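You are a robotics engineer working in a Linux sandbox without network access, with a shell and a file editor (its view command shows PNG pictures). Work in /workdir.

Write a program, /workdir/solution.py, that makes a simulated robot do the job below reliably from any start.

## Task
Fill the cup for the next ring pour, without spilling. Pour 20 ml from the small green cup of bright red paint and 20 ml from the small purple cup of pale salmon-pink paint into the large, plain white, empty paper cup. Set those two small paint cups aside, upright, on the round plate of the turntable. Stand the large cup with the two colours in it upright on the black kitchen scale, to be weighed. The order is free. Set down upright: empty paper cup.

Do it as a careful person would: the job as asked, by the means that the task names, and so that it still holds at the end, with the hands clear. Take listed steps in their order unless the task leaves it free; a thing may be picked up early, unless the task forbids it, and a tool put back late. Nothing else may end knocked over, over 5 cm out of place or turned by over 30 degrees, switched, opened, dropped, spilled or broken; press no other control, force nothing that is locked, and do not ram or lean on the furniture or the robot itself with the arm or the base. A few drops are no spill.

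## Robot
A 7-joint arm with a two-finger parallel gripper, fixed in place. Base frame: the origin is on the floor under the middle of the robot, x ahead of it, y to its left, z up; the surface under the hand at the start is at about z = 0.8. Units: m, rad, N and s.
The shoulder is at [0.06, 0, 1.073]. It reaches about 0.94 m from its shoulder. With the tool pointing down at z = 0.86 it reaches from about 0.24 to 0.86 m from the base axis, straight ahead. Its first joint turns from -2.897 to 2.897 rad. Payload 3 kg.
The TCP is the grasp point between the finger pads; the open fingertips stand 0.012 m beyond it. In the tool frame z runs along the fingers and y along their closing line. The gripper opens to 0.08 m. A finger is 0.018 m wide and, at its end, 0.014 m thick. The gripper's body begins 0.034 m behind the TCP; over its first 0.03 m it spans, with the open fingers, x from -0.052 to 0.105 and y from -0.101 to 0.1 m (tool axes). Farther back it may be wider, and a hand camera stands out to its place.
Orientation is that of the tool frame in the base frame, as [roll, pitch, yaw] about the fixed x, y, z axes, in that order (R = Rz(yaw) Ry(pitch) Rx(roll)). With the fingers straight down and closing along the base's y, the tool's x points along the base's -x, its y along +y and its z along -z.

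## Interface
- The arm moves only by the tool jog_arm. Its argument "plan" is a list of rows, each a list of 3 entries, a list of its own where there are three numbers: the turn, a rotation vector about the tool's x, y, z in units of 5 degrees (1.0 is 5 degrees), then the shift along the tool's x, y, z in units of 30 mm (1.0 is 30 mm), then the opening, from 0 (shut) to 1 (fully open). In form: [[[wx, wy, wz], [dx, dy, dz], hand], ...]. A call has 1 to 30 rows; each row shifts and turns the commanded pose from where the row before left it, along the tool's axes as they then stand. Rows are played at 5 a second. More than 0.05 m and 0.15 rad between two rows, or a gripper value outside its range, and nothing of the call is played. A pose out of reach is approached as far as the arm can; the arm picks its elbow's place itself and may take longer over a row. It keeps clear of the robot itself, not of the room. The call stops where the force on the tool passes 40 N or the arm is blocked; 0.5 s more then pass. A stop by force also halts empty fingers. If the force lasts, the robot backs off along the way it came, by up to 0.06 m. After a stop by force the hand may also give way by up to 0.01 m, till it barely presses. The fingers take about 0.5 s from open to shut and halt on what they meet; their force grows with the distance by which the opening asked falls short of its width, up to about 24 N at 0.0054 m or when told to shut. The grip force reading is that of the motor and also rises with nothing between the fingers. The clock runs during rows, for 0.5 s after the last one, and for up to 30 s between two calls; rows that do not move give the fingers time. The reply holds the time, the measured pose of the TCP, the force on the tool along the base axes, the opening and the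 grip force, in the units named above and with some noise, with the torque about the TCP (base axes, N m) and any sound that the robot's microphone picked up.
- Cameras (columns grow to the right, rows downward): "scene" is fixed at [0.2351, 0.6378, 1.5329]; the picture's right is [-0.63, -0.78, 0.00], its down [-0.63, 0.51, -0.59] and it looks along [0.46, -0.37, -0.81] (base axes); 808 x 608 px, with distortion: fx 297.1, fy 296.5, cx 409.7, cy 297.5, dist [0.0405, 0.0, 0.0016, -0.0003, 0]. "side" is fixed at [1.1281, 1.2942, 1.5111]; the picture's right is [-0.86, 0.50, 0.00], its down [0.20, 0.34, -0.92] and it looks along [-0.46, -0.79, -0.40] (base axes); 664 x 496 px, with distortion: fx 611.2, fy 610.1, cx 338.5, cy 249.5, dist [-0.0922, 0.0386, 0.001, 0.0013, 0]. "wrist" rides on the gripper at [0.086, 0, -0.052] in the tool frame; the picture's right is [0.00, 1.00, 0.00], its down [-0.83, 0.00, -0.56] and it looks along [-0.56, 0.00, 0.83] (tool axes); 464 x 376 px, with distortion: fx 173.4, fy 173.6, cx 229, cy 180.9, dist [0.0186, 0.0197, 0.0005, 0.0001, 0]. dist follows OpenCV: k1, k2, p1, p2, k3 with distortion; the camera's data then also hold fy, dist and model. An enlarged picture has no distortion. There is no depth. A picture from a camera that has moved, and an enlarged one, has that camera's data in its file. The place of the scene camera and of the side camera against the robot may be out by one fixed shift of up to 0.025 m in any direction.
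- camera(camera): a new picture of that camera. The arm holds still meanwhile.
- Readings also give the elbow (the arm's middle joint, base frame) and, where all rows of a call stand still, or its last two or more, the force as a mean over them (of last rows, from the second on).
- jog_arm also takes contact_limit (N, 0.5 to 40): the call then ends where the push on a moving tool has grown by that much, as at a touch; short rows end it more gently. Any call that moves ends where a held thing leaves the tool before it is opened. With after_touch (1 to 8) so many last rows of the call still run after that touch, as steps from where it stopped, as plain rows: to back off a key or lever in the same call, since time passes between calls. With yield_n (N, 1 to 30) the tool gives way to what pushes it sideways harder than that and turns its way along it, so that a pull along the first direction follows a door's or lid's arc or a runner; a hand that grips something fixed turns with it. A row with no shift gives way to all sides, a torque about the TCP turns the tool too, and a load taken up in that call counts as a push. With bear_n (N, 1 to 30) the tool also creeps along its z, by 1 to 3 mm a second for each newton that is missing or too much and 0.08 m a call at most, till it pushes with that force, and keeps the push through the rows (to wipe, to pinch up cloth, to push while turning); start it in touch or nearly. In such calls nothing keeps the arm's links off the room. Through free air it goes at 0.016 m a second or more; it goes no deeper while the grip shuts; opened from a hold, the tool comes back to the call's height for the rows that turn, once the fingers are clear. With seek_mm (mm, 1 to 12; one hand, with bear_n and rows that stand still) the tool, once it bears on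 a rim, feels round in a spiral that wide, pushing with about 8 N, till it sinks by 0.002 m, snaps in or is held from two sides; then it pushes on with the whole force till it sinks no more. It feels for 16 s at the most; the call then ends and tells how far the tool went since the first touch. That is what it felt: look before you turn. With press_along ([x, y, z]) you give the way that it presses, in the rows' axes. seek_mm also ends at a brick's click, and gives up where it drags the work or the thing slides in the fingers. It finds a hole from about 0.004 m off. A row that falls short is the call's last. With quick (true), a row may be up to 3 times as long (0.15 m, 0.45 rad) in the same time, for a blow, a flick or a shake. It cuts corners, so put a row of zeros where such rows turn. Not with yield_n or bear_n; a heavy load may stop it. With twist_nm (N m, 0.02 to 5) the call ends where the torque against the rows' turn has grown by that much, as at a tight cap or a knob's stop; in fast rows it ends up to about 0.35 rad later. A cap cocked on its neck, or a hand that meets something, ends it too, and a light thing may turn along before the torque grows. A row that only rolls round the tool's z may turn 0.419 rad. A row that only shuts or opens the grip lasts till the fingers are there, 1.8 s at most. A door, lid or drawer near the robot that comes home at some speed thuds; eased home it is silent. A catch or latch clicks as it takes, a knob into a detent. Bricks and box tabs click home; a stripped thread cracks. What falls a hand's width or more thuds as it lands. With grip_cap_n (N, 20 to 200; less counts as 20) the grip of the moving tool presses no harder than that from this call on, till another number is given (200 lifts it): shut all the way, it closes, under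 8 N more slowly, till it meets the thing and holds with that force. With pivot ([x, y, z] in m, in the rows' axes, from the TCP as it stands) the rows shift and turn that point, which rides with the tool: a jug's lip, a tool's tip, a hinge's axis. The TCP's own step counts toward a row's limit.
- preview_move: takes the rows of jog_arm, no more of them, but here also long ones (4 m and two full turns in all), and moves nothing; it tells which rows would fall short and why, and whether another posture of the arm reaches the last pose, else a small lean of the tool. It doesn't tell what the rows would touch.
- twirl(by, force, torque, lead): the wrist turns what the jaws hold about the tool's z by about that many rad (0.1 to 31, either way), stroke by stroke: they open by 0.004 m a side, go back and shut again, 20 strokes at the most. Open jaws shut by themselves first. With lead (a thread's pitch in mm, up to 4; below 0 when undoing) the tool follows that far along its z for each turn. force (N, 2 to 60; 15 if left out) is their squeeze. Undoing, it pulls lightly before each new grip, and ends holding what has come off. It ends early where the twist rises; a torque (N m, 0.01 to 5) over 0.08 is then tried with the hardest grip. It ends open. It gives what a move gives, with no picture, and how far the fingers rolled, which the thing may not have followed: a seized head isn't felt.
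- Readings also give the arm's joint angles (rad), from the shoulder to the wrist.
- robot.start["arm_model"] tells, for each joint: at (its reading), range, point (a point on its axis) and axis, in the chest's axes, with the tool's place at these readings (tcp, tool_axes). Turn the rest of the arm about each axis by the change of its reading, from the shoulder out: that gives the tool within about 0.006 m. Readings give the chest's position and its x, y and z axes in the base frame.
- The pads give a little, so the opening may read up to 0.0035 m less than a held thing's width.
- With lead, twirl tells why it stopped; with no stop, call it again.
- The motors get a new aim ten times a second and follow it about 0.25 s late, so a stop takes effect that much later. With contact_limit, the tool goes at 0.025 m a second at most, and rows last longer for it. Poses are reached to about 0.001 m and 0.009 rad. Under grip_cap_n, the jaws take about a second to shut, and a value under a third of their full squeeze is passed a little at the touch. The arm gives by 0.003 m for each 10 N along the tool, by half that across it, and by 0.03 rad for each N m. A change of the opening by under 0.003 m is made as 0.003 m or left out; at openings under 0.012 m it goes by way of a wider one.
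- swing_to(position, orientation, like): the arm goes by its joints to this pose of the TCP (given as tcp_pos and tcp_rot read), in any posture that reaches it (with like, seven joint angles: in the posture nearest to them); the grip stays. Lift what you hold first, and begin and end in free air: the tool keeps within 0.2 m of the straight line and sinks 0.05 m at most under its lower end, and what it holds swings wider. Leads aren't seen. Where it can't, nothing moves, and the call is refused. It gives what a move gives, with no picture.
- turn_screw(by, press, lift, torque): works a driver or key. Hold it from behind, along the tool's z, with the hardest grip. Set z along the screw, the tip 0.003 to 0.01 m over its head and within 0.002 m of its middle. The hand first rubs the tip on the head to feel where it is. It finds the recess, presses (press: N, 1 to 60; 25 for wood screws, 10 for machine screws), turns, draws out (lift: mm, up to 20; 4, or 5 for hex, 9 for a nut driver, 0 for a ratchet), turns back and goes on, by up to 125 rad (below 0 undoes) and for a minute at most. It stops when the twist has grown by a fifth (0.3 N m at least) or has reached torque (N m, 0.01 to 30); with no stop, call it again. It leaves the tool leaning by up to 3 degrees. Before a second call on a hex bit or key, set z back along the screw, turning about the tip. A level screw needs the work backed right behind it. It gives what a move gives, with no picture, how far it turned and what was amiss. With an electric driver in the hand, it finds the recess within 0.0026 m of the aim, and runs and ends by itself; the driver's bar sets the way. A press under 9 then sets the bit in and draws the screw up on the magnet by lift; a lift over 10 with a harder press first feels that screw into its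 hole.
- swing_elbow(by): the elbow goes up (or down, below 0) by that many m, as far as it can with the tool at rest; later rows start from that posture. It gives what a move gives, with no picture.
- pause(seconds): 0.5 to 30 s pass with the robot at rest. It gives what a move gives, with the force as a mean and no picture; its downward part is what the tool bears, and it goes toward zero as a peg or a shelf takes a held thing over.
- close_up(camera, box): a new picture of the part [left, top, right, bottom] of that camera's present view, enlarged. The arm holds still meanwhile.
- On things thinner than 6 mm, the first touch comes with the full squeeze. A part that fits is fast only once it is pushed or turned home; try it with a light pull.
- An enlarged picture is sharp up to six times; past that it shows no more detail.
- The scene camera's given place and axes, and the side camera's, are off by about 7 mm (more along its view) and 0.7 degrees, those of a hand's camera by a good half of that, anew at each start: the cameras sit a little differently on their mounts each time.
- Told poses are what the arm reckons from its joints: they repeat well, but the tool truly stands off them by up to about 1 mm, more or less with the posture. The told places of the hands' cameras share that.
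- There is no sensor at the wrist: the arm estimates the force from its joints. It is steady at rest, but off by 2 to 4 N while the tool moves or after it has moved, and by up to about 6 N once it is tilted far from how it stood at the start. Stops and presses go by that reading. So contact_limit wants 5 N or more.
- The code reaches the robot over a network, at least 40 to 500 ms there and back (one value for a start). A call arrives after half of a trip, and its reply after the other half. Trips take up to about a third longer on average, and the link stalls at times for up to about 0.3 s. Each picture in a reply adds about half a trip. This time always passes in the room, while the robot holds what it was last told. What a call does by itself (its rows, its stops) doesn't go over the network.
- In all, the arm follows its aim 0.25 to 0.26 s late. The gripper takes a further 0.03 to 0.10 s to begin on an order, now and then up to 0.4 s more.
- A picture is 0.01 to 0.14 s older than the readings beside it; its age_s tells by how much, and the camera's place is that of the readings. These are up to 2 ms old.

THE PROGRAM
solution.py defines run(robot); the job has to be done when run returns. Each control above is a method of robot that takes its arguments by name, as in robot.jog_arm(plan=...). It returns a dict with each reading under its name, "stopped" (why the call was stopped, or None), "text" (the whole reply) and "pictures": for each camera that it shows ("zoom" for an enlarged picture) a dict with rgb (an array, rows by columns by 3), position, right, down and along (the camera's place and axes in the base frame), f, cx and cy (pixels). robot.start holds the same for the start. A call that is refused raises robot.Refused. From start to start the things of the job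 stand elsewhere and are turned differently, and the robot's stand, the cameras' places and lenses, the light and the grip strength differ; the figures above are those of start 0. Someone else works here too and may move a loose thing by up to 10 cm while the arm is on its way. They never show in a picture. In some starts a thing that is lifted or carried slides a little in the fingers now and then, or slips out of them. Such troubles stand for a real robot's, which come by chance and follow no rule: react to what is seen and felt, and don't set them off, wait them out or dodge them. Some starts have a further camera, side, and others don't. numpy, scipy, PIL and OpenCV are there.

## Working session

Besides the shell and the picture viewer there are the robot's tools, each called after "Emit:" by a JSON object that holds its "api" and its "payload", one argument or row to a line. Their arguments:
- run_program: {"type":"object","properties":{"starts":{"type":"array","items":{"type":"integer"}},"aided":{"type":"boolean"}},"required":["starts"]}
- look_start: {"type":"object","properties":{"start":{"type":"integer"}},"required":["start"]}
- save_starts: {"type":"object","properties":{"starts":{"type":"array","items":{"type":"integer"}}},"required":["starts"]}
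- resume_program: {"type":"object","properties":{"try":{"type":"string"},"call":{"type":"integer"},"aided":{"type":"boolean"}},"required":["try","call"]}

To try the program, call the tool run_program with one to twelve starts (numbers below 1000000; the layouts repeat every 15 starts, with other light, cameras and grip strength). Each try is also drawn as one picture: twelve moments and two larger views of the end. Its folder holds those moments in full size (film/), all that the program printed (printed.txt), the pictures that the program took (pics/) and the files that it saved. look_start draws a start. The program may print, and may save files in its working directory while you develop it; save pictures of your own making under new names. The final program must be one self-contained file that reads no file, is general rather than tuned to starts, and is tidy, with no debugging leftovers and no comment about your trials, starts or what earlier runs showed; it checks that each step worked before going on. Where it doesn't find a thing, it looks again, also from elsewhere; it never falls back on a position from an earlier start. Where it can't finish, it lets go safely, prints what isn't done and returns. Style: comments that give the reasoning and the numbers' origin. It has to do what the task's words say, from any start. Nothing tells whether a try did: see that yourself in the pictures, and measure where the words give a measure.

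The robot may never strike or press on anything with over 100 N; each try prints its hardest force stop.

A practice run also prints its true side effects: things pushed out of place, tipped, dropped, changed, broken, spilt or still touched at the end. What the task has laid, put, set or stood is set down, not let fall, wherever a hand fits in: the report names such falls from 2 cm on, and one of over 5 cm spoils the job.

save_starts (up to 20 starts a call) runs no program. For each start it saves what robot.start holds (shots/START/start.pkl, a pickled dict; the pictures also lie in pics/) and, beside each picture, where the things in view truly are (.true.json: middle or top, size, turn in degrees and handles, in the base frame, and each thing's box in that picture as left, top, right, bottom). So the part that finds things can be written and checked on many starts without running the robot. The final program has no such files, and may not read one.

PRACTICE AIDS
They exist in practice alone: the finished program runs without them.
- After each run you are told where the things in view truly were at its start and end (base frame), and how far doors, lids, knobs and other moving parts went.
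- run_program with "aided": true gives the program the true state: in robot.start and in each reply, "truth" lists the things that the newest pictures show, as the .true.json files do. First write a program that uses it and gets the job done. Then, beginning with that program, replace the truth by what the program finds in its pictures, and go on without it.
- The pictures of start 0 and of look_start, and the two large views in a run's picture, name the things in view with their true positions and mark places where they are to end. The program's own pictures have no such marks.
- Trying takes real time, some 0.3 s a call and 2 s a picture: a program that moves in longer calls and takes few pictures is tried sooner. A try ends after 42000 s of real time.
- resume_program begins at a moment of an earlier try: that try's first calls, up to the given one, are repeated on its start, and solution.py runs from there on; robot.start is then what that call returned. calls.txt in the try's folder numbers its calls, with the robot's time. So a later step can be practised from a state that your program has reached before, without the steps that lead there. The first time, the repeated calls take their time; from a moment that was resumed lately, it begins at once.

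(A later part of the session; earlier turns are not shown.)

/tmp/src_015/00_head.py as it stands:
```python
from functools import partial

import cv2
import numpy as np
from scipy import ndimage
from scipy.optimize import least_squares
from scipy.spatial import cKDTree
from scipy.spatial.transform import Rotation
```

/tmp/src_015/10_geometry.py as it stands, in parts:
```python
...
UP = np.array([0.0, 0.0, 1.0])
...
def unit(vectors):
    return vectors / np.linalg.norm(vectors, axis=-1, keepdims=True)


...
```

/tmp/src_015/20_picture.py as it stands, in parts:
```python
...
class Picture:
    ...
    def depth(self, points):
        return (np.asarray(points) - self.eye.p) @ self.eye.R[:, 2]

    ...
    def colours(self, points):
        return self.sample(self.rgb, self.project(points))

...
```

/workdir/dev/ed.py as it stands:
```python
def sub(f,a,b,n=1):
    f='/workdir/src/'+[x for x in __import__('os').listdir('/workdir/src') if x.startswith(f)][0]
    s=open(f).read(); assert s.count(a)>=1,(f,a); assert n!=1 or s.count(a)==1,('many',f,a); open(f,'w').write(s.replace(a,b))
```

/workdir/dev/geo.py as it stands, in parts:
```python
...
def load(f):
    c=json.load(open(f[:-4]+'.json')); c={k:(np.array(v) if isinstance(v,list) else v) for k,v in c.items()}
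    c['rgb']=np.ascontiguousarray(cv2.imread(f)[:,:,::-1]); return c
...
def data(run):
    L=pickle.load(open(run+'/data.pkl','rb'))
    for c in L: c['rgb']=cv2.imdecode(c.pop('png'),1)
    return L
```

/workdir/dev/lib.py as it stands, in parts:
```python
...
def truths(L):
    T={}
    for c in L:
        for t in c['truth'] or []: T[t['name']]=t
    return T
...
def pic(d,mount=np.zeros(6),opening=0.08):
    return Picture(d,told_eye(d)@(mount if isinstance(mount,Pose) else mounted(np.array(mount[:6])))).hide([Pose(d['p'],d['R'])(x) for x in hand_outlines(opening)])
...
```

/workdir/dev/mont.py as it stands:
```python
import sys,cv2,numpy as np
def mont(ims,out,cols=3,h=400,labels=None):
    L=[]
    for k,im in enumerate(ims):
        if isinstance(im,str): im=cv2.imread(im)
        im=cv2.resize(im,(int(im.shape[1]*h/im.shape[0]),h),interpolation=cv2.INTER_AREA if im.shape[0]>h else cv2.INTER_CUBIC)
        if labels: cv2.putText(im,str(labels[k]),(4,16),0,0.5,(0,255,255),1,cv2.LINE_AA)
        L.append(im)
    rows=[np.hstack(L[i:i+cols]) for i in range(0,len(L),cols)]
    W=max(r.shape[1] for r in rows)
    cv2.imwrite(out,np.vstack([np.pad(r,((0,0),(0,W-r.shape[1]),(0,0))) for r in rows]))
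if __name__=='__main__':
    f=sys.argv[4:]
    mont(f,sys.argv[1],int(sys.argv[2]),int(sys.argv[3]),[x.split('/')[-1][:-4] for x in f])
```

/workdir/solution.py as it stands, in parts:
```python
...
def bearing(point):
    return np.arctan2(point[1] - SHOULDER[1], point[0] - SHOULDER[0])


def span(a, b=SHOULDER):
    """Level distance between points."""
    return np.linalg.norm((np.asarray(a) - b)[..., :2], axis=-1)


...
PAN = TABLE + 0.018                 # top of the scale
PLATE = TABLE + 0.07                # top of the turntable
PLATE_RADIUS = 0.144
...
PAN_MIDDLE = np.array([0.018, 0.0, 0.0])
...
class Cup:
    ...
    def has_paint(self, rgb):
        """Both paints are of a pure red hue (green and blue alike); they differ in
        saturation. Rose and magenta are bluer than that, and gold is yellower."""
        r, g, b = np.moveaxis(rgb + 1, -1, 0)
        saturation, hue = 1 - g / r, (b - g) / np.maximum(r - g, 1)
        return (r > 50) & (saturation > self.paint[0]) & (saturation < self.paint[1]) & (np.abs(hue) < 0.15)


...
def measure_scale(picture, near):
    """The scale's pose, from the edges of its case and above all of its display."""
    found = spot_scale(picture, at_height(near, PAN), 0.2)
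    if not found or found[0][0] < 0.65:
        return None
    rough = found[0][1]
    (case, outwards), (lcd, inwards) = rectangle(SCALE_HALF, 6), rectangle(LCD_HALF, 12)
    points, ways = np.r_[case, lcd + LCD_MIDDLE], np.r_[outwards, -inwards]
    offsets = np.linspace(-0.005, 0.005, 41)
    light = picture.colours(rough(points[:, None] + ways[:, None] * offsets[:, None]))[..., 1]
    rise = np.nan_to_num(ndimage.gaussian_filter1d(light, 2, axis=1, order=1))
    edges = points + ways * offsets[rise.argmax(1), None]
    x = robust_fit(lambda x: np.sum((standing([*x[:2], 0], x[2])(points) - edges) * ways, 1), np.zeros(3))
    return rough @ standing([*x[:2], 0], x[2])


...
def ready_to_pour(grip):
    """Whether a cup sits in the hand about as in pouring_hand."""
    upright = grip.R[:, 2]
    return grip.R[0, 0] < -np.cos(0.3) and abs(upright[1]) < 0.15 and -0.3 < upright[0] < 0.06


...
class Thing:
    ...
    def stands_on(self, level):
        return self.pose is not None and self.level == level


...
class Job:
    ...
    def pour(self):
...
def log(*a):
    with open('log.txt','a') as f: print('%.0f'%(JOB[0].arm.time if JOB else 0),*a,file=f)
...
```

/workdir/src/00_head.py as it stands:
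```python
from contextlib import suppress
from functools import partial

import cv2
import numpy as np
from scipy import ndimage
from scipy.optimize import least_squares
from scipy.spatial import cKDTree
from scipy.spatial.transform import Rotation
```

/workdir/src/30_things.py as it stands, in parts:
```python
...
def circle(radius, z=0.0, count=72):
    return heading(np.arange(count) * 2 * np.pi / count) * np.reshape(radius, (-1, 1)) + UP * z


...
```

```bash
cd /workdir && cat src/60_arm.py src/70_plan.py
```

```text
# ------------------------------------------------------------------ the arm

CARRY = TABLE + 0.2         # here a held cup passes over cups that stand on the turntable
TWIST = (-1.9, 3.45)        # the hand's yaw against the arm's bearing: the last joint's range


class Trouble(Exception):
    """A step has gone wrong or can't be done."""


def unfold(pose):
    """A pose in the arm's own terms: bearing, distance, height, twist and two leans.
    The twist is cut where the last joint can't go, so no move passes through there."""
    _, _, z, w = Rotation.from_matrix(pose.R @ DOWN).as_quat()
    yaw = 2 * np.arctan2(z, w)
    twist = wrap(yaw - bearing(pose.p), np.mean(TWIST) - np.pi)
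    return np.r_[bearing(pose.p), span(pose.p), pose.p[2], twist, rotvec(rot(-UP * yaw) @ pose.R @ DOWN)[:2]]


def fold(terms):
    swing, distance, z, twist, roll, pitch = terms
    return Pose(at_height(SHOULDER, z) + distance * heading(swing),
                rot(UP * (swing + twist)) @ rot([roll, pitch, 0.0]) @ DOWN)


def way(start, goal, step):
    """Poses round the robot from start to goal, at most step (and 3 rad for each
    metre of it) apart, easing in and out so that paint doesn't slosh."""
    a, b = unfold(start), unfold(goal)
    d = b - a
    length = max(np.linalg.norm([d[0] * max(a[1], b[1]), d[1], d[2]]), np.linalg.norm([d[0] + d[3], *d[4:]]) / 3)
    count = int(np.ceil(length / step)) + 2
    speeds = np.minimum(np.minimum(np.arange(count), np.arange(count)[::-1]) + 1, 3)
    return [fold(a + d * t) for t in np.cumsum(speeds) / speeds.sum()]


def route(start, goal):
    """Stops on the way to a goal: up, across above everything on the table, and down.
    A wide turn of the hand is made within 0.66 of the shoulder, where all turns reach."""
    high = [Pose(at_height(pose.p, max(pose.p[2], CARRY)), pose.R) for pose in (start, goal)]
    near = [pose.shifted(-heading(bearing(pose.p)) * max(span(pose.p) - 0.66, 0)) for pose in high]
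    wide = np.linalg.norm(unfold(goal)[3:] - unfold(start)[3:]) > 0.5
    stops = [high[0]] + near * int(wide) + [high[1], goal]
    return [b for a, b in zip([start] + stops, stops) if np.abs(unfold(a) - unfold(b)).max() > 0.002]


def within_reach(pose):
    """From the arm's model: the wrist lies 0.207 behind the TCP and 0.088 to one
    side, and gets 0.719 from the shoulder. 0.01 is kept in hand."""
    offset = pose([0.0, 0.0, -0.207]) - SHOULDER
    along = offset @ pose.R[:, 2]
    aside = np.sqrt(offset @ offset - along ** 2) - 0.088
    return np.hypot(along, aside) < 0.709 and TWIST[0] < unfold(pose)[3] < TWIST[1]


class Arm:
    def __init__(self, robot):
        self.robot = robot
        self.note(robot.start)
        self.opening = min(robot.start["width"], OPEN)
        self.lens = robot.camera(camera="wrist")["pictures"]["wrist"]
        self.told = self.pose.inverse() @ told_eye(self.lens)
        self.mount = Pose(np.zeros(3))          # the true camera against the told one

    def note(self, reply):
        self.pose = Pose(reply["tcp_pos"], Rotation.from_euler("xyz", reply["tcp_rot"]).as_matrix())
        self.width, self.time = reply["width"], reply["time_s"]
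        self.reply = reply                      # DBG
        return reply

    def rows(self, poses):
        steps = [a.inverse() @ b for a, b in zip([self.pose] + poses, poses)]
        return [[(rotvec(s.R) / np.radians(5)).tolist(), (s.p / 0.03).tolist(), float(self.opening / OPEN)]
                for s in steps]

    def can_travel(self, goal, then=()):
        """The robot's own word on whether it gets to the goal, and on through further poses."""
        stops = [self.pose] + route(self.pose, goal)
        poses = [pose for a, b in zip(stops, stops[1:]) for pose in way(a, b, 0.3)[1:]] + [goal, *then]
        keep = np.unique(np.linspace(0, len(poses) - 1, 30).astype(int))
        try:
            text = self.robot.preview_move(plan=self.rows([poses[k] for k in keep]))["text"]
        except self.robot.Refused:
            log("preview refused")     # DBG
            return False
        if "every row is in reach" not in text: log("preview:", len(keep), text[18:110])  # DBG
        return "every row is in reach" in text

    def play(self, poses, **limits):
        """Gives the reason why the robot stopped early, if it did."""
        for first in range(0, len(poses), 30):
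            reply = self.note(self.robot.jog_arm(plan=self.rows(poses[first:first + 30]), **limits))
            if reply["stopped"]:
                log("stopped:", reply["stopped"], reply["contact_force"], self.pose.p, self.width)  # DBG
                return reply["stopped"]
        return None

    def follow(self, poses):
        stopped = self.play(poses)
        if stopped or np.linalg.norm(self.pose.p - poses[-1].p) > 0.01:
            raise Trouble(f"a move fell short ({stopped or 'out of reach'})")

    def move(self, goal, step=0.035):
        self.follow(way(self.pose, goal, step))

    def rise(self, z=CARRY):
        if self.pose.p[2] < z - 0.005:
            self.move(Pose(at_height(self.pose.p, z), self.pose.R), 0.025)

    def travel(self, goal):
        for stop in route(self.pose, goal):
            self.move(stop)

    def set_fingers(self, opening, **limits):
        self.opening = opening
        self.play([self.pose] * 3, **limits)

    def wait(self, seconds):
        self.note(self.robot.pause(seconds=seconds))

    def picture(self, box=None, blank=True):
        """A new wrist picture, or an enlarged part of it, with the hand blanked out."""
        if box is None:
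            reply = self.robot.camera(camera="wrist")
        else:
            reply = self.robot.close_up(camera="wrist", box=[int(edge) for edge in box])
        data = reply["pictures"]["wrist" if box is None else "zoom"]
        self.reply = {**self.reply, **reply}    # DBG
        picture = Picture(data, told_eye(data) @ self.mount)
        return picture.hide([self.pose(part) for part in hand_outlines(self.width) if blank])

    def zoom(self, point, radius, blank=True):
        """An enlarged picture of what lies within radius of the point."""
        local = (self.pose @ self.told @ self.mount).inverse()(point)
        size = np.array(self.lens["rgb"].shape[1::-1])
        half = max(self.lens["f"] * radius * np.linalg.norm(local) / local[2] ** 2, 25)
        middle = np.clip(lens(self.lens, local), 10, size - 10)
        return self.picture([*np.maximum(middle - half, 0), *np.minimum(middle + half, size)], blank)
# ------------------------------------------------------------------ planning

HOVER = 0.05        # above a grasp: the fingertips are clear of the rim, the camera sees all of it


def clearance(pose, opening, obstacles):
    """The least gap between the hand and the obstacles on its way straight down to pose."""
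    near = obstacles[span(obstacles, pose.p) < 0.25]
    local, up = pose.inverse()(near), UP @ pose.R
    boxes = hand_boxes(opening)
    return min(gap(boxes, local - up * lift).min(initial=1.0) for lift in (0.0, 0.015, 0.04, 0.08, 0.12))


def reachable_from_above(pose):
    return within_reach(pose) and within_reach(Pose(at_height(pose.p, CARRY), pose.R))


def pouring_hand(pose):
    """The best grasp for pouring from a small cup: the spout points away from the
    camera, so no finger is near the paint and the camera stays on top as the cup
    tips. Leaning back a little keeps the display in view for longer."""
    return Pose(pose.p + UP * (RED.height - 0.016), tool(pose.yaw, -0.1))


def ready_to_pour(grip):
    """Whether a cup sits in the hand about as in pouring_hand."""
    upright = grip.R[:, 2]
    return grip.R[0, 0] < -np.cos(0.3) and abs(upright[1]) < 0.15 and -0.3 < upright[0] < 0.06


def small_grasps(cup, pose):
    """(hand pose, opening, merit) for grasps round a small cup, the pads 16 mm under
    its rim, or 11 mm where the hand has to stay higher. A far cup needs a leaning
    hand; any grasp that isn't fit for pouring costs a second one."""
    for turn in turns(36):
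        rim = standing(np.zeros(3), -turn)(cup.rim)
        width = 2 * np.abs(rim[np.abs(rim[:, 0]) < 0.016, 1]).max()
        if width > OPEN - 0.008:
            continue
        for depth in (0.016, 0.011):
            hands = (Pose(pose.p + cup.top - UP * depth, tool(pose.yaw + turn, pitch))
                     for pitch in np.arange(-0.1, 0.75, 0.05))
            for hand in list(filter(reachable_from_above, hands))[:3]:
                merit = (0.004 * ready_to_pour(hand.inverse() @ pose) - 0.004 * unfold(hand)[5]
                         - 0.001 * abs(wrap(turn)) + 0.3 * depth - 0.1 * max(width - 0.058, 0))
                yield hand, min(width + 0.012, OPEN), merit


def big_grasps(pose):
    """The large cup is wider than the jaws: they pinch its wall 12 mm under the
    rim, where its radius is 0.0375, leaning as the wall does (0.14 rad)."""
    for turn in turns(16):
        for side in (-1, 1):
            hand = standing(pose.p, bearing(pose.p) + turn) @ Pose(
                [0.0, side * 0.0375, BIG.height - 0.012], rot([-side * 0.14, 0.0, 0.0]) @ DOWN)
            if reachable_from_above(hand):
                yield hand, 0.026, -0.002 * abs(wrap(turn))


def ranked_grasps(cup, pose, obstacles):
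    """Grasps, the best first. A gap counts up to 8 mm, four times the error of the measures."""
    local = pose.inverse()(obstacles)
    own_radius = np.interp(np.arctan2(local[:, 1], local[:, 0]), turns(72), cup.radii, period=2 * np.pi)
    others = obstacles[(span(local, 0) > own_radius + 0.008) | (local[:, 2] > cup.height + 0.02)]
    rated = []
    for hand, opening, merit in big_grasps(pose) if cup is BIG else small_grasps(cup, pose):
        # Where it is tight, the jaws open 2 mm less to each side.
        for narrower in (0.0, 0.004):
            room = clearance(hand, opening - narrower, others)
            if room > 0:
                rated.append((min(room, 0.008) + merit - 0.4 * narrower, hand, opening - narrower, room))
            if room > 0.008:
                break
    rated.sort(key=lambda entry: -entry[0])
    log("grasps", len(rated), [(round(r[3], 4), round(r[2], 3), np.round(unfold(r[1])[3:], 2).tolist()) for r in rated[:2]])  # DBG
    return [entry[1:3] for entry in rated]


def ranked_places(spots, grip, obstacles, for_pouring=False):
    """Poses for a held cup on one of the spots, the best first: room for the open
    hand, little twist, and if asked a turn at which it can be taken again for pouring."""
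    rated = []
    for spot in spots:
        if len(obstacles) and span(obstacles, spot).min() < 0.07:
            continue
        for yaw in turns(24):
            place = standing(spot, yaw)
            hands = [place @ grip.inverse()] + [pouring_hand(place)] * for_pouring
            if all(reachable_from_above(hand) for hand in hands):
                room = min(clearance(hand, OPEN, obstacles) for hand in hands)
                twist = max(abs(unfold(hand)[3] - 0.4) for hand in hands)
                if room > 0.005:
                    rated.append((min(room, 0.015) - 0.004 * twist - 0.05 * span(spot), place))
    return [place for _, place in sorted(rated, key=lambda entry: -entry[0])]


class PourPath:
    """The hand's pose for each tilt of a held cup that pours towards a heading."""

    # The lip stays this far past the large cup's middle. Then the foot, where a
    # clinging drop would fall off, is over the opening too.
    PAST_MIDDLE = 0.015
    ABOVE_RIM = 0.013           # room for the cup to slide down in the fingers until its rim catches

    def __init__(self, cup, grip, big, direction):
        self.cup, self.grip, self.big, self.direction = cup, grip, big, direction
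        self.tilt = 0.0                         # how far along it the hand has got

    def __call__(self, tilt):
        axes = rot(UP * self.direction) @ rot([0.0, tilt, 0.0])
        lip = self.big.p + BIG.top + heading(self.direction) * self.PAST_MIDDLE
        cup = Pose(lip - axes @ self.cup.rim[0], axes)
        cup = cup.shifted(UP * (lip[2] + self.ABOVE_RIM - cup(self.cup.shell()[:, None])[..., 2].min()))
        hand = cup @ self.grip.inverse()
        while gap(hand_boxes(0.05), hand.inverse()(self.big(BIG.rim))).min() < 0.009:
            hand = hand.shifted(UP * 0.0005)
        return hand

    def free_view(self, tilt, scale, camera):
        """By how much, in rad, the display's digits clear all that could hide them."""
        hand = self(tilt)
        eye = (hand @ camera).inverse()
        digits = eye(grid(scale @ FIELD, *FIELD_HALF, 0.007).reshape(-1, 3))
        digits = digits[:, :2] / np.maximum(digits[:, 2:], 1e-3)
        margins = [np.min([1.1, 0.9] - np.abs(digits))]            # the picture's border
        parts = [hand(part) for part in hand_outlines(0.05)]
        for part in parts + [(hand @ self.grip)(self.cup.shell(2)), self.big(BIG.shell(2))]:
            local = eye(part)
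            hull = cv2.convexHull(np.float32(1000 * local[:, :2] / np.maximum(local[:, 2:], 1e-3)))
            margins.append(min(-cv2.pointPolygonTest(hull, point.tolist(), True) for point in 1000 * digits) / 1000)
        return min(margins)


POUR_TILTS = np.radians([0, 20, 35, 50, 65, 78])     # at 78 degrees the cups run empty


def ranked_pours(cup, grip, big, scale, camera):
    """Ways to pour with the display in view; the freest view at a steep tilt first."""
    rated = []
    for direction in scale.yaw + np.radians(np.arange(-90, 91, 5)):
        path = PourPath(cup, grip, big, direction)
        views = [path.free_view(tilt, scale, camera) for tilt in POUR_TILTS[1:]]
        if min(views[:3]) > 0 and all(within_reach(path(tilt)) for tilt in POUR_TILTS):
            rated.append((min(views[:4]) + 0.5 * views[4], path))
    rated.sort(key=lambda entry: -entry[0])
    log("pours", [(round(v, 2), round(np.degrees(wrap(p.direction - scale.yaw)))) for v, p in rated[:4]])  # DBG
    return [path for _, path in rated]
```

```bash
cd /workdir && sed -n 1,330p src/80_job.py
```

```text
# ------------------------------------------------------------------ the job

DOSE = 20 * 1.3         # g: either paint weighs 1.3 g for each ml (measured with this scale)
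STREAM = 2.3            # g that the falling paint adds to the reading while it runs
FLOW = 1.5              # g/s; under 0.7 the stream breaks, and starts again only with a gush
NOTHING = np.zeros((0, 3))


class Thing:
    """Something to be found: at which height it stands, how it is spotted from afar and
    measured from near by, where it may be (leads), and its pose when last measured."""

    def __init__(self, name, level, spot, measure, radius, cup=None):
        self.name, self.level, self.spot, self.measure, self.radius = name, level, spot, measure, radius
        self.cup, self.top = cup, cup.top if cup else np.zeros(3)
        self.leads, self.pose = [], None

    def expect_at(self, point):
        self.pose, self.level, self.leads = None, point[2], [point]

    def seen_at(self, pose):
        self.expect_at(pose.p)
        self.pose = pose
        return pose

    def stands_on(self, level):
        return self.pose is not None and self.level == level


def cup_thing(cup):
    spot = spot_big if cup is BIG else partial(spot_small, cup)
    return Thing(cup.name, TABLE, spot, partial(measure_cup, cup), 0.065, cup)


class Job:
    def __init__(self, robot):
        self.arm = Arm(robot)
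        self.big, self.red, self.salmon = (cup_thing(cup) for cup in (BIG, RED, SALMON))
        self.scale = Thing("scale", PAN, spot_scale, measure_scale, 0.17)
        self.plate = Thing("turntable", PLATE, spot_plate, measure_plate, 0.2)
        self.calibrated = False
        self.held, self.grip = None, None       # the thing in the hand, and its pose in tool axes
        self.before, self.poured = {}, {}       # for each paint: grams shown before it, grams of it

    # ---------------------------------------------------------- looking

    def unladen(self, picture):
        """The picture with the held cup blanked out."""
        return picture.hide([(self.arm.pose @ self.grip)(self.held.cup.shell(2))] if self.held else [])

    def look(self, point, radius):
        return self.unladen(self.arm.zoom(point, radius))

    def upright(self, yaw):
        """Tool axes that face this way and keep the held cup upright."""
        axes = self.grip.R.T
        return rot(UP * (yaw - np.arctan2(axes[1, 1], axes[0, 1]) + np.pi / 2)) @ axes

    def views_of(self, point, distance, aside):
        """Hand poses from which the point shows above the fingers and what they hold."""
        for yaw in bearing(point) + np.array([aside, aside / 2, 1.6, np.pi]):
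            if self.held:
                axes = self.upright(yaw)
                hand = Pose(point - axes @ (CAMERA + rot([0, 0.35, 0]) @ LOOK * distance), axes)
                for nearer in (0.0, 0.04, 0.08):
                    yield hand.shifted(-heading(bearing(point)) * nearer)
            else:
                back = span(point) - np.clip(span(point) - 0.45 * distance, 0.16, 0.6)
                axes = tool(yaw, 0.48 - np.arctan2(back, distance))
                yield Pose(point - heading(yaw) * back + UP * distance - axes @ CAMERA, axes)

    def survey(self, things, farther_out=False):
        """Looks over all the table within reach and notes where each thing may be.
        A round farther out sees what others hide from the usual one."""
        arm, found = self.arm, {thing: [] for thing in things}
        swings = np.array([-1.15, -0.6, 0.0, 0.6, 1.15] if farther_out else [-0.87, -0.29, 0.29, 0.87])
        for swing in swings if bearing(arm.pose.p) < 0 else swings[::-1]:
            place = at_height(SHOULDER, TABLE + 0.37) + heading(swing) * (0.55 if farther_out else 0.37)
            arm.travel(Pose(place, self.upright(swing) if self.held else tool(swing, 0.15)))
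            wide, tiles = [self.unladen(arm.picture())], []
            if any(thing.cup for thing in things):      # rims are too thin for the wide picture
                tiles = [self.unladen(arm.picture([116, top, 348, top + 188])) for top in (0, 130)]
            for thing in things:
                for level in {thing.level, TABLE} if thing.cup else [thing.level]:
                    middle = at_height(SHOULDER, level) + heading(swing) * 0.58
                    for picture in tiles if thing.cup else wide:
                        found[thing] += thing.spot(picture, middle, 0.45)
        for thing in things:
            thing.leads = []
            for _, pose in sorted(found[thing], key=lambda entry: -entry[0]):
                if 0.15 < span(pose.p) < 1.0 and all(np.linalg.norm(pose.p - lead) > 0.05 for lead in thing.leads):
                    thing.leads.append(pose.p)
            log("survey", thing.name, [lead[:2].round(3).tolist() for lead in thing.leads[:3]])  # DBG

    def measure(self, thing, place, aside):
        """The thing's pose if it is at this place, else None."""
        arm = self.arm
        for hand in self.views_of(place + thing.top, 0.3 if thing.cup else 0.34, aside):
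            if within_reach(hand) and arm.can_travel(hand):
                arm.travel(hand)
                pose = thing.measure(self.look(place + thing.top, thing.radius), place)
                return pose if pose and span(pose.p, place) < 0.04 else None
        return None

    def inspect(self, thing, place, aside):
        """The same, but it may also have been pushed a little way from there."""
        pose = self.measure(thing, place, aside)
        if pose is None and span(self.arm.pose.p, place) < 0.35:
            around = thing.spot(self.look(place + thing.top, thing.radius + 0.11), place, thing.radius + 0.13)
            for _, rough in sorted(around, key=lambda entry: -entry[0])[:2]:
                if pose is None and span(rough.p, place) > 0.015:
                    pose = self.measure(thing, rough.p, aside)
        return pose

    def locate(self, thing):
        """The thing's pose as it is now. The hand stays where it saw it from."""
        thing.pose = None
        for attempt, aside in enumerate((0.0, 0.7, -0.7)):
            if attempt:
                self.survey([thing], farther_out=attempt == 2)
            for lead in thing.leads[:3]:
                pose = self.inspect(thing, lead, aside)
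                if pose:
                    log("located", thing.name, pose.p.round(4), round(np.degrees(pose.yaw)), true_of(thing, pose))  # DBG
                    return thing.seen_at(pose)
                log("not at", thing.name, lead.round(3))  # DBG
        raise Trouble(f"the {thing.name} is not to be found")

    def calibrate(self):
        """The wrist camera sits some millimetres off its told place. The large cup's
        rim, seen from three sides and two heights, shows by how much."""
        arm = self.arm
        for attempt in range(5):
            if attempt in (2, 4) or not self.big.leads:
                self.survey([self.big], farther_out=attempt % 4 == 0)
            if not self.big.leads:
                continue
            place, views = self.big.leads[0], []
            arm.mount = Pose(np.zeros(3))
            for spin, pitch, distance, aside in [(0, 0, 0.32, 0), (1.4, -0.2, 0.19, 0.35),
                                                 (0, 0, 0.18, 0), (-1.4, -0.2, 0.19, -0.35)]:
                axes = tool(bearing(place) + spin, pitch)
                hand = Pose(place + BIG.top - axes @ (CAMERA + distance * (LOOK + [0, aside, 0])), axes)
                if not arm.can_travel(hand):
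                    continue
                arm.travel(hand)
                picture = arm.zoom(place + BIG.top, 0.07)
                trace = trace_big(picture, place)
                if trace is None:
                    views = []
                    break
                views.append((picture, trace))
                arm.mount, place, share = fit_mount(views, place)
            log("calibration", len(views), arm.mount.p.round(4), np.degrees(rotvec(arm.mount.R)).round(2), views and round(share, 2))  # DBG
            if len(views) > 2 and share > 0.6 and np.linalg.norm(arm.mount.p) < 0.025:
                self.big.seen_at(Pose(place))
                self.calibrated = True
                return
            arm.mount = Pose(np.zeros(3))
            arm.rise(TABLE + 0.3)               # the cup has been moved, or this wasn't it
            around = spot_big(arm.zoom(place + BIG.top, 0.18), place, 0.2)
            self.big.leads = [around[0][1].p] if around and attempt == 0 else self.big.leads[1:]
        raise Trouble(f"the {self.big.name} is not to be found")

    def surroundings(self, point):
        """What stands round the point, by stereo from where the hand is."""
        arm, middle = self.arm, self.arm.pose
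        pictures = [arm.zoom(point, 0.19)]
        for shift in ([0, 0.04, 0], [0.04, 0, 0], [0, -0.04, 0], [-0.04, 0, 0]):
            arm.move(Pose(middle(shift), middle.R))
            pictures.append(arm.zoom(point, 0.19))
        return raised_points(pictures[0], pictures[1:])

    def ground_under(self, point):
        """Where a cup would come to stand below this point."""
        if self.plate.pose and span(point, self.plate.pose.p) < PLATE_RADIUS:
            return at_height(point, PLATE)
        if self.scale.pose and np.all(np.abs(self.scale.pose.inverse()(point)[:2]) < SCALE_HALF):
            return at_height(point, PAN)
        return at_height(point, TABLE)

    # ---------------------------------------------------------- taking and setting down

    def is_between_fingers(self, cup):
        """The jaws stop at 3 to 5 mm on the large cup's wall and rim, at about 50 mm on a small cup."""
        return 0.0015 < self.arm.width < 0.012 if cup is BIG else 0.036 < self.arm.width < 0.064

    def check_grip(self):
        """Measures the held cup anew, since it may have slid."""
        arm, cup = self.arm, self.held.cup
        if not self.is_between_fingers(cup):
            raise Trouble(f"the {cup.name} has slipped out")
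        for margin in (0.01, 0.03):
            picture = arm.zoom((arm.pose @ self.grip)(cup.top), cup.radii.max() + margin, blank=cup is BIG)
            grip = measure_grip(cup, picture, arm.pose, self.grip)
            if grip:
                self.grip = grip
                true_of(self.held, arm.pose @ grip, True)  # DBG
                return
        log("rim not seen in hand", arm.width)  # DBG

    def take(self, thing):
        arm, cup = self.arm, thing.cup
        pose = self.locate(thing)
        grasps = ranked_grasps(cup, pose, self.surroundings(pose.p + cup.top))
        hand, arm.opening = next((grasp for grasp in grasps[:12] if arm.can_travel(grasp[0])), (None, OPEN))
        if hand is None:
            raise Trouble(f"there is no room to take the {thing.name}")
        arm.travel(hand.shifted(UP * HOVER))
        now = confirm_cup(cup.near_marks, arm.zoom(pose.p + cup.top, 0.06), pose)
        log("hover", now and (1000 * (now.p - pose.p)).round(1))  # DBG
        if now is None:
            raise Trouble(f"the {thing.name} is no longer under the hand")
        hand = hand.shifted(now.p - pose.p)
        arm.move(hand.shifted(UP * 0.032))
        if arm.play(way(arm.pose, hand, 0.004), contact_limit=8):
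            raise Trouble(f"the fingers met something at the {thing.name}")
        arm.set_fingers(0.0, grip_cap_n=20)
        log("shut", arm.width, arm.reply["finger_force"], arm.reply["contact_force"])  # DBG
        if not self.is_between_fingers(cup):
            arm.set_fingers(min(arm.width + 0.02, OPEN))
            raise Trouble(f"the fingers missed the {thing.name}")
        self.held, self.grip = thing, arm.pose.inverse() @ standing(now.p, pose.yaw if cup is BIG else now.yaw)
        self.check_grip()
        arm.move(arm.pose.shifted(UP * 0.06), 0.012)        # slowly, till it is clear of its neighbours
        arm.rise()
        self.check_grip()

    def draw_back(self):
        """Straight up and clear of the cups; only then do the fingers open fully."""
        arm = self.arm
        if arm.pose.p[2] < CARRY:
            arm.move(arm.pose.shifted(UP * HOVER), 0.012)
        arm.set_fingers(OPEN)
        arm.rise()

    def let_go(self):
        """Forgets the grip, and notes where to look for the cup."""
        self.held.expect_at(self.ground_under((self.arm.pose @ self.grip).p))
        self.held = self.grip = None
        self.arm.set_fingers(min(self.arm.width + 0.02, OPEN))
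        self.draw_back()

    def set_down(self, places):
        """Lets go only where the cup is felt to touch, and at the height where it should."""
        arm, thing = self.arm, self.held
        place = next((place for place in places[:12] if arm.can_travel(place @ self.grip.inverse())), None)
        if place is None:
            raise Trouble(f"there is no place to set the {thing.name} down")
        arm.travel((place @ self.grip.inverse()).shifted(UP * 0.03))
        for limit in (5, 7):                    # the force reading alone can be 4 N out
            self.check_grip()
            hand = place @ self.grip.inverse()
            arm.move(hand.shifted(UP * 0.02), 0.012)
            heights = np.r_[np.arange(0.017, 0.004, -0.003), np.arange(0.004, -0.006, -0.0007)]
            touched = arm.play([hand.shifted(UP * z) for z in heights], contact_limit=limit)
            log("down", bool(touched), (1000 * (arm.pose.p - hand.p)).round(1), arm.reply["contact_force"])  # DBG
            if touched and abs(arm.pose.p[2] - hand.p[2]) < 0.005:
                self.let_go()
                self.locate(thing)
                return
        raise Trouble(f"the {thing.name} found no footing")

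    def set_on_plate(self):
        plate = self.locate(self.plate)
        others = [thing for thing in (self.red, self.salmon) if thing is not self.held and thing.level == PLATE]
        obstacles = np.concatenate([NOTHING] + [self.locate(thing)(thing.cup.shell()) for thing in others])
        spots = plate(circle(0.07, count=12))       # halfway to the edge
        self.set_down(ranked_places(spots, self.grip, obstacles, for_pouring=not self.is_dosed(self.held)))

    def set_on_scale(self):
        # A little beyond the pan's middle, so that the cup hides less of the display.
        spot = self.locate(self.scale)(PAN_MIDDLE + [0.015, 0, 0])
        self.set_down(ranked_places([spot], self.grip, NOTHING))

    def free_hand(self):
        """After a setback: a cup that is still held goes onto the turntable or back
        to where it stood, and the open hand rises."""
        arm, thing = self.arm, self.held
        arm.wait(1.5)                           # the jaws shut on, if the cup has gone
        if thing and self.is_between_fingers(thing.cup):
            ways = [self.set_on_plate] * (thing is not self.big) + [partial(self.set_down, [thing.pose])]
            for set_aside in ways:
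                if self.held and self.is_between_fingers(thing.cup):
                    with suppress(Trouble):
                        set_aside()
        if self.held:
            if self.is_between_fingers(thing.cup):      # the last resort: down, wherever the hand is
                foot = (arm.pose @ self.grip).p
                arm.play(way(arm.pose, arm.pose.shifted(at_height(foot, TABLE - 0.005) - foot), 0.004), contact_limit=7)
            self.let_go()
        else:
            self.draw_back()

    # ---------------------------------------------------------- pouring

    def weigh(self):
        """The number on the display; None if two pictures in a row don't show it clearly."""
        for _ in range(2):
            grams = read_grams(self.arm.zoom(self.scale.pose(FIELD.p), 0.035), self.scale.pose)
            if grams is not None:
                return grams
            log("unreadable", MISFITS[-1:])  # DBG
        return None

    def settled_weight(self):
        """The number on the display once it has stood for 1.5 s; None if it won't."""
        last = self.weigh()
        for _ in range(6):
            self.arm.wait(1.5)
            grams = self.weigh()
            if grams == last:
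                return grams
            last = grams
        return None

    def is_dosed(self, thing):
        """Up to 2 g (1.5 ml) short counts, since a new start of the stream would give 5 g."""
        return self.poured.get(thing, 0) > DOSE - 2.5

    def tip(self, path, tilt, step=0.05, wait=0.0):
        """Along the pouring path to this tilt, in rows of 0.2 s, after a wait in the same call."""
        tilts = np.linspace(path.tilt, tilt, int(abs(tilt - path.tilt) / step) + 2)
        path.tilt = tilt
        self.arm.follow([path(tilts[0])] * round(wait / 0.2) + [path(t) for t in tilts[1:]])

    def let_flow(self, path, goal):
        """Tips the cup at an even pace until the next reading would come too late.
        Gives the seconds that the paint is still to run; None if the display can't be read."""
        times, shown = [], []
```

```bash
cd /workdir && sed -n 331,800p src/80_job.py; cat dev/build.py dev/dbg.py
```

```text
        while path.tilt < POUR_TILTS[-1]:
            grams = self.weigh()
            if grams is None:
                return None
            TRACE.append(f"{np.degrees(path.tilt):.1f}:{grams}")  # DBG
            times, shown = np.r_[times, self.arm.time], np.r_[shown, grams]
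            cycle = np.median(np.diff(times)) if len(times) > 1 else 1.0
            step = FLOW * cycle / path.cup.grams_per_degree
            if grams > shown[0] + 1:
                # A line through the last readings evens out their jitter of 1 g; a gush counts at once.
                ago = times[-5:] - times[-1]
                rate = np.clip(np.polyfit(ago, shown[-5:], 1)[0], 0.7 * FLOW, 2 * FLOW)
                level = max(np.mean((shown[-5:] - rate * ago)[-3:]), grams - 1)
                left = (goal + STREAM - level) / rate - 0.6 * cycle     # from picture to next move
                if left < cycle:
                    TRACE.append(f"[cycle {cycle:.1f} rate {rate:.1f} level {level:.1f} left {left:.1f}]")  # DBG
                    return max(left, 0.0)
            elif goal - grams > 15:
                step = 2.0                      # nothing runs yet, and a first gush does no harm
            self.tip(path, path.tilt + np.radians(min(step, 3.0)))
        return 5.0

    def pour_along(self, path):
        """Pours, tips back by 20 degrees so that the stream breaks, weighs, and tops up if need be."""
        arm, thing = self.arm, self.held
        arm.travel(path(0).shifted(UP * 0.015))
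        if not confirm_cup(BIG.near_marks, self.look(path.big.p + BIG.top, 0.06), path.big):
            raise Trouble(f"the {self.big.name} is no longer under the hand")
        resume = np.radians(14)                 # even a cup filled to 10 mm under its rim holds that
        for _ in range(3):
            self.check_grip()
            if not ready_to_pour(self.grip):
                break
            path.grip, left = self.grip, None
            arm.move(path(path.tilt))
            try:
                self.tip(path, max(resume, path.tilt))
                left = self.let_flow(path, self.before[thing] + DOSE)
            finally:
                resume = path.tilt - np.radians(2)
                self.tip(path, max(path.tilt - np.radians(20), 0), 0.1, left or 0.0)
            grams = self.settled_weight()
            log("pour", self.before[thing], *TRACE, "->", grams, "worst", max(m[1] for m in MISFITS), min(m[2] for m in MISFITS)); TRACE.clear(); MISFITS.clear()  # DBG
            if grams is not None:
                self.poured[thing] = grams - self.before[thing]
            if left is None or grams is None or self.is_dosed(thing):
                break
        self.tip(path, 0.0)
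        arm.wait(4)                             # what runs down the outside drips into the large cup

    def pour(self):
        arm, thing = self.arm, self.held
        scale = self.locate(self.scale)
        grams = self.settled_weight()
        if grams is None:
            raise Trouble("the display can't be read")
        self.poured[thing] = grams - self.before.setdefault(thing, grams)
        big = self.locate(self.big)
        self.check_grip()
        tried = []
        for path in ranked_pours(thing.cup, self.grip, big, scale, arm.told @ arm.mount):
            if self.is_dosed(thing) or len(tried) > 2 or not (self.big.stands_on(PAN) and ready_to_pour(self.grip)):
                break
            if all(abs(path.direction - other) > 0.3 for other in tried):
                if arm.can_travel(path(0), [path(tilt) for tilt in POUR_TILTS]):
                    tried.append(path.direction)
                    self.pour_along(path)
        if not self.is_dosed(thing):
            raise Trouble(f"the pour from the {thing.name} is unfinished")

    # ---------------------------------------------------------- the whole

    def stand_big_cup(self):
        self.take(self.big)
        self.set_on_scale()

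    def serve(self, thing):
        """Pours from a small cup and sets it aside. If the only grasp to be had is unfit
        for pouring, the cup is stood on the turntable so that the next one is fit."""
        self.take(thing)
        if not self.is_dosed(thing) and ready_to_pour(self.grip):
            self.pour()
        self.set_on_plate()

    def steps_left(self):
        """What the latest sightings leave to be done: (in words, the step that does it).
        The large cup goes first, since the scale under it is the measure for the paint."""
        steps = [] if self.big.stands_on(PAN) else [(f"standing the {self.big.name} on the scale", self.stand_big_cup)]
        for thing in (self.salmon, self.red):
            if not self.is_dosed(thing):
                steps.append((f"pouring 20 ml from the {thing.name}", partial(self.serve, thing)))
            if not thing.stands_on(PLATE):
                steps.append((f"setting the {thing.name} on the turntable", partial(self.serve, thing)))
        return steps

    def advance(self):
        """Does the next step. Once none is left it looks all over again, and gives True if that holds."""
        things = [self.plate, self.red, self.salmon, self.scale, self.big]
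        if not self.calibrated:
            self.survey(things)
            self.calibrate()
        for thing in things:                    # nothing is lifted before its place to go is known
            if thing.pose is None and thing.level != TABLE:
                self.locate(thing)
        if self.steps_left():
            self.steps_left()[0][1]()
            return False
        for thing in things[1:]:
            self.locate(thing)
        return not self.steps_left()


def run(robot):
    job = Job(robot)
    JOB[:] = [job]  # DBG
    setbacks = 0
    for _ in range(16):                         # a smooth job takes four to six rounds
        try:
            if job.advance():
                break
        except (Trouble, robot.Refused) as trouble:
            print("Setback:", trouble)
            log("SETBACK", trouble)  # DBG
            with suppress(Trouble, robot.Refused):
                job.free_hand()
            setbacks += 1
            if setbacks == 8:
                break
    for thing, grams in job.poured.items():
        print(f"Poured {grams} g from the {thing.name}.")
    for words, _ in job.steps_left():
        print("Not done:", words)
import glob,sys,re
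parts=[open(f).read().strip('\n') for f in sorted(glob.glob('/workdir/src/*.py'))]
src='\n\n\n'.join(parts)+'\n'
if 'final' in sys.argv: src=''.join(l for l in src.splitlines(True) if not l.rstrip().endswith('# DBG'))
else: src+='\n\n'+open('/workdir/dev/dbg.py').read()
for f in sys.argv[1:]:
    if f.endswith('.py'): src+='\n\n'+open(f).read()
compile(src,'solution.py','exec'); open('/workdir/solution.py','w').write(src); print(src.count('\n'),'lines')
np.set_printoptions(precision=4, suppress=True, linewidth=250, legacy='1.25')
JOB=[]; TRACE=[]; MISFITS=[]
NAMES={"large white cup":"empty pouring cup","green cup of red paint":"red paint cup","purple cup of salmon paint":"salmon paint cup","scale":"kitchen scale","turntable":"turntable plate"}
import time as _time
def log(*a):
    with open('log.txt','a') as f: print('%.0f'%(JOB[0].arm.time if JOB else 0),*a,file=f)
def true_of(thing,pose,say=False):
    t={t['name']:t for t in JOB[0].arm.reply.get('truth') or []}.get(NAMES[thing.name])
    if not t: return ''
    off={RED:(17.6,[0.0015,-0.001]),SALMON:(61,[0.0035,0.0018])}.get(thing.cup,(0,[0,0]))
    c=pose([*off[1],thing.top[2]/2]); txt='err %s yaw %.0f tilt %.0f/%s'%((1000*(c-np.array(t.get('centre',t.get('top'))))).round(0),np.degrees(wrap(pose.yaw-np.radians(t['yaw']+off[0]))),np.degrees(pose.tilt),t.get('tilt'))
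    if say: log('   ',txt)
    return txt
```

```bash
cd /workdir && cat dev/ed.py dev/brief.sh
```

```text
def sub(f,a,b,n=1):
    f='/workdir/src/'+[x for x in __import__('os').listdir('/workdir/src') if x.startswith(f)][0]
    s=open(f).read(); assert s.count(a)>=1,(f,a); assert n!=1 or s.count(a)==1,('many',f,a); open(f,'w').write(s.replace(a,b))
#!/bin/bash
# brief.sh RUNPREFIX : the notable lines of each start's log
for d in $(ls -d /workdir/runs/$1_start* | sort -V); do echo "== $(basename $d)"; grep -E "share|score|pour |unread|rim not|not at|not confirmed|SETBACK|stopped:|preview refused" $d/log.txt | grep -v "stopped in row.*the force on the tool changed" | sed 's/ cup of [a-z]* paint//; s/, /,/g' | sed -E 's/pour ([0-9]+) .* ([^ ]+ [^ ]+ [^ ]+ \[.*\] ->)/pour \1 .. \2/' | cut -c1-160 | tr '\n' '|'; echo; done
```

```bash
cd /workdir && cp -r src v/src_backup_019 && python3 - <<'EOF'
exec(open('/workdir/dev/ed.py').read())
s=open('/workdir/src/00_head.py').read()
doc='''"""Pours 20 ml each of two paints into the large cup on the scale and sets the small cups on the turntable.

The large cup is stood on the scale first, so that the display, read by the wrist
camera, measures each pour. Everything is found with that camera alone: spotted
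from afar, then measured from near by just before it is used, since it may have
been moved. Each step is chosen from the latest sightings, so after a setback the
job goes on from the state that things are really in.
"""

'''
open('/workdir/src/00_head.py','w').write(doc+s)
sub('80','''        for yaw in bearing(point) + np.array([aside, aside / 2, 1.6, np.pi]):
''','''        # Only a point close to the robot is looked at from beside or beyond it by an empty hand.
        for yaw in bearing(point) + np.array([aside, aside / 2] + [1.6, np.pi] * bool(self.held or span(point) < 0.45)):
''')
sub('80','''        """Measures the held cup anew, since it may have slid."""
''','''        """Measures the held cup anew, since it may have slid. If the jaws feel
        it but its rim doesn't show clearly, the last measure stands."""
''')
sub('80','''    def stands_on(self, level):
        return self.pose is not None and self.level == level
''','''    def stands_on(self, base, middle, radius):
        """Whether it was last seen on the base, within radius of that point in the base's frame."""
        return bool(self.pose and base.pose and self.level == base.level
                    and span(self.pose.p, base.pose(middle)) < radius)
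''')
sub('80','''    def stand_big_cup(self):
''','''    def big_is_on_scale(self):
        """Its foot (radius 0.03) is then wholly on the pan (0.084 to each side)."""
        return self.big.stands_on(self.scale, PAN_MIDDLE, 0.05)

    def is_on_plate(self, thing):
        return thing.stands_on(self.plate, np.zeros(3), PLATE_RADIUS - 0.03)

    def stand_big_cup(self):
''')
sub('80','''not (self.big.stands_on(PAN) and ready_to_pour(self.grip))''','''not (self.big_is_on_scale() and ready_to_pour(self.grip))''')
sub('80','''steps = [] if self.big.stands_on(PAN) else''','''steps = [] if self.big_is_on_scale() else''')
sub('80','''            if not thing.stands_on(PLATE):''','''            if not self.is_on_plate(thing):''')
sub('40','''    if not found or found[0][0] < 0.65:
        return None
    rough''','''    if not found or found[0][0] < 0.8: log("scale score", found and found[0][0])  # DBG
    if not found or found[0][0] < 0.65:
        return None
    rough''')
sub('30','''(np.abs(hue) < 0.15)''','''(hue > -0.13) & (hue < 0.18)''')
EOF
python3 dev/build.py && grep -n "stands_on\|blank" solution.py; which pyflakes flake8 pylint; awk 'length>120 && !/# DBG$/' src/*.py
```

```text
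1453 lines
797:    def picture(self, box=None, blank=True):
798:        """A new wrist picture, or an enlarged part of it, with the hand blanked out."""
806:        return picture.hide([self.pose(part) for part in hand_outlines(self.width) if blank])
808:    def zoom(self, point, radius, blank=True):
814:        return self.picture([*np.maximum(middle - half, 0), *np.minimum(middle + half, size)], blank)
991:    def stands_on(self, base, middle, radius):
1015:        """The picture with the held cup blanked out."""
1163:            picture = arm.zoom((arm.pose @ self.grip)(cup.top), cup.radii.max() + margin, blank=cup is BIG)
1374:        return self.big.stands_on(self.scale, PAN_MIDDLE, 0.05)
1377:        return thing.stands_on(self.plate, np.zeros(3), PLATE_RADIUS - 0.03)which: no pyflakes in (/usr/local/sbin:/usr/local/bin:/usr/sbin:/usr/bin:/sbin:/bin)
which: no flake8 in (/usr/local/sbin:/usr/local/bin:/usr/sbin:/usr/bin:/sbin:/bin)
which: no pylint in (/usr/local/sbin:/usr/local/bin:/usr/sbin:/usr/bin:/sbin:/bin)
```

```bash
cd /workdir && cat dev/lib.py | head -60; ls shots | head -50 | tr '\n' ' '; ls shots/0 shots/0/pics 2>/dev/null; python3 -c "
import json,glob
f=sorted(glob.glob('shots/0/**/*scene*.true.json',recursive=True))[0]
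for t in json.load(open(f)): print(t if not isinstance(t,dict) else (t['name'],t.get('centre',t.get('top')),t.get('size')))
"
```

```text
import sys,glob,pickle,json,time
sys.path.insert(0,'/workdir/dev')
for f in sorted(glob.glob('/workdir/src/*.py')): exec(compile(open(f).read(),f,'exec'))
from geo import data, load
from mont import mont
np.set_printoptions(precision=4, suppress=True, linewidth=170)
def truths(L):
    T={}
    for c in L:
        for t in c['truth'] or []: T[t['name']]=t
    return T
def draw(pic,pts,im=None,col=(0,255,0)):
    im=np.ascontiguousarray(pic.rgb[...,::-1].astype('u1')) if im is None else im
    for u in pic.project(pts).reshape(-1,2):
        if np.all(np.abs(u)<5000): cv2.circle(im,(int(u[0]*16),int(u[1]*16)),12,col,-1,cv2.LINE_AA,4)
    return im
MOUNTS=pickle.load(open('/workdir/dev/mounts.pkl','rb'))
def pic(d,mount=np.zeros(6),opening=0.08):
    return Picture(d,told_eye(d)@(mount if isinstance(mount,Pose) else mounted(np.array(mount[:6])))).hide([Pose(d['p'],d['R'])(x) for x in hand_outlines(opening)])
def u8(im,gain=1.): return np.ascontiguousarray(np.clip(np.nan_to_num(im)[...,::-1]*gain,0,255).astype('u1'))
def topview(P,c,half=0.22,extra=()):
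    im=np.zeros((330,330,3),'u1'); k=165/half
    col=cv2.applyColorMap(np.clip((P[:,2]-TABLE)/0.16*255,0,255).astype('u1')[:,None],cv2.COLORMAP_JET)[:,0] if len(P) else []
    for i in np.argsort(P[:,2]): cv2.circle(im,(int(165-(P[i,1]-c[1])*k),int(165-(P[i,0]-c[0])*k)),1,col[i].tolist(),-1)
    for q in extra: cv2.circle(im,(int(165-(q[1]-c[1])*k),int(165-(q[0]-c[0])*k)),1,(255,255,255),-1)
    return im
import re
log=print; MISFITS=[]
_d=data('/workdir/runs/009_start0')[0]; TOLD=Pose(_d['p'],_d['R']).inverse()@told_eye(_d)
def runpic(run,n,width=0.08):
    d=load(glob.glob(f'/workdir/runs/{run}/pics/{n:03d}_*.png')[0])
    m=re.findall(r'calibration 4 \[(.*?)\] \[(.*?)\]',open(f'/workdir/runs/{run}/log.txt').read())
    mount=mounted(np.r_[np.array(m[-1][0].split(),float),np.radians(np.array(m[-1][1].split(),float))]) if m else Pose(np.zeros(3))
    hand=told_eye(d)@TOLD.inverse(); p=Picture(d,told_eye(d)@mount).hide([hand(x) for x in hand_outlines(width) if width]); p.hand=hand
    return p
def pics_at(run,t0,t1):
    """numbers of the pictures taken between these robot times"""
    out=[]; n=0
    files=sorted(glob.glob(f'/workdir/runs/{run}/pics/*.png'))
    nums=sorted({int(f.split('/')[-1][:3]) for f in files if not f.split('/')[-1].startswith('000')})
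    calls=[l.split() for l in open(f'/workdir/runs/{run}/calls.txt') if l.split()[-1] in('camera','close_up')]
    return [k for k,c in zip(nums,calls) if t0<=float(c[1])<=t1]
def pfile(run,n): return glob.glob(f'/workdir/runs/{run}/pics/{n:03d}_*.png')[0]
0 1 10 11 12 13 14 15 16 17 18 19 2 3 4 5 6 7 8 9 shots/0:
pics
start.pkl

shots/0/pics:
000_scene.json
000_scene.png
000_scene.true.json
000_side.json
000_side.png
000_side.true.json
000_wrist.json
000_wrist.png
000_wrist.true.json
time_s
things
```

```bash
cd /workdir && cat > dev/hues.py <<'EOF'
exec(open('/workdir/dev/lib.py').read())
import collections
out=collections.defaultdict(list)
for s in range(12):
    L=data(f'/workdir/runs/009_start{s}'); T=truths(L)
    for name,t in T.items():
        if 'cup' not in name: continue
        c=np.array(t.get('centre',t.get('top')),float)
        best=None
        for d in L:
            if 'rgb' not in d: continue
            try: p=pic(d)
            except Exception as e: continue
            top=c+UP*0.02
            ray=unit(top-p.eye.p)
            if ray[2]>-0.85: continue
            pts=top+circle(0.006,count=8)
            col=p.colours(pts)
            if not np.isfinite(col).all(): continue
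            res=p.data['f']/p.depth(top)
            if best is None or res>best[0]: best=(res,np.median(col,0))
        if best:
            r,g,b=best[1]+1
            out[name].append((round(float(1-g/r),2),round(float((b-g)/max(r-g,1)),2)))
for k,v in out.items(): print(k,v)
EOF
python3 dev/hues.py
```

```text
empty pouring cup [(0.06, -1.46), (0.01, -3.22), (0.03, -2.77), (0.07, -1.22), (0.05, -1.78), (0.01, -4.36), (0.01, -3.92), (0.01, -3.82), (0.02, -3.66), (0.04, -1.68), (0.01, -2.64), (0.07, -1.29)]
salmon paint cup [(0.5, 0.0), (0.47, 0.06), (0.45, 0.03), (0.5, 0.0), (0.47, 0.01), (0.48, 0.04), (0.47, 0.06), (0.47, 0.05), (0.45, 0.05), (0.48, 0.05), (0.46, 0.06), (0.5, -0.0)]
magenta paint cup [(0.86, 0.24), (0.48, 0.15), (0.7, 0.17), (0.58, 0.13), (0.86, 0.2), (0.52, 0.17), (0.74, 0.18), (0.81, 0.19), (0.66, 0.15), (0.73, 0.16), (0.57, 0.13)]
rose paint cup [(0.64, 0.08), (0.59, 0.13), (0.61, 0.11), (0.62, 0.08), (0.64, 0.09), (0.61, 0.11), (0.59, 0.11), (0.6, 0.11), (0.61, 0.12), (0.61, 0.13), (0.62, 0.09)]
red paint cup [(0.81, -0.01), (0.83, -0.02), (0.96, -0.01), (0.82, -0.02), (0.87, -0.01), (0.82, -0.01), (0.83, -0.01), (0.84, -0.01), (0.9, -0.01), (0.85, -0.02)]
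navy paint cup [(0.1, 6.97), (0.05, 1.16), (0.06, 0.48), (0.04, 2.29), (0.03, 2.19), (0.03, 1.09), (-0.0, 3.05)]
gold paint cup [(0.54, -0.56)]
```

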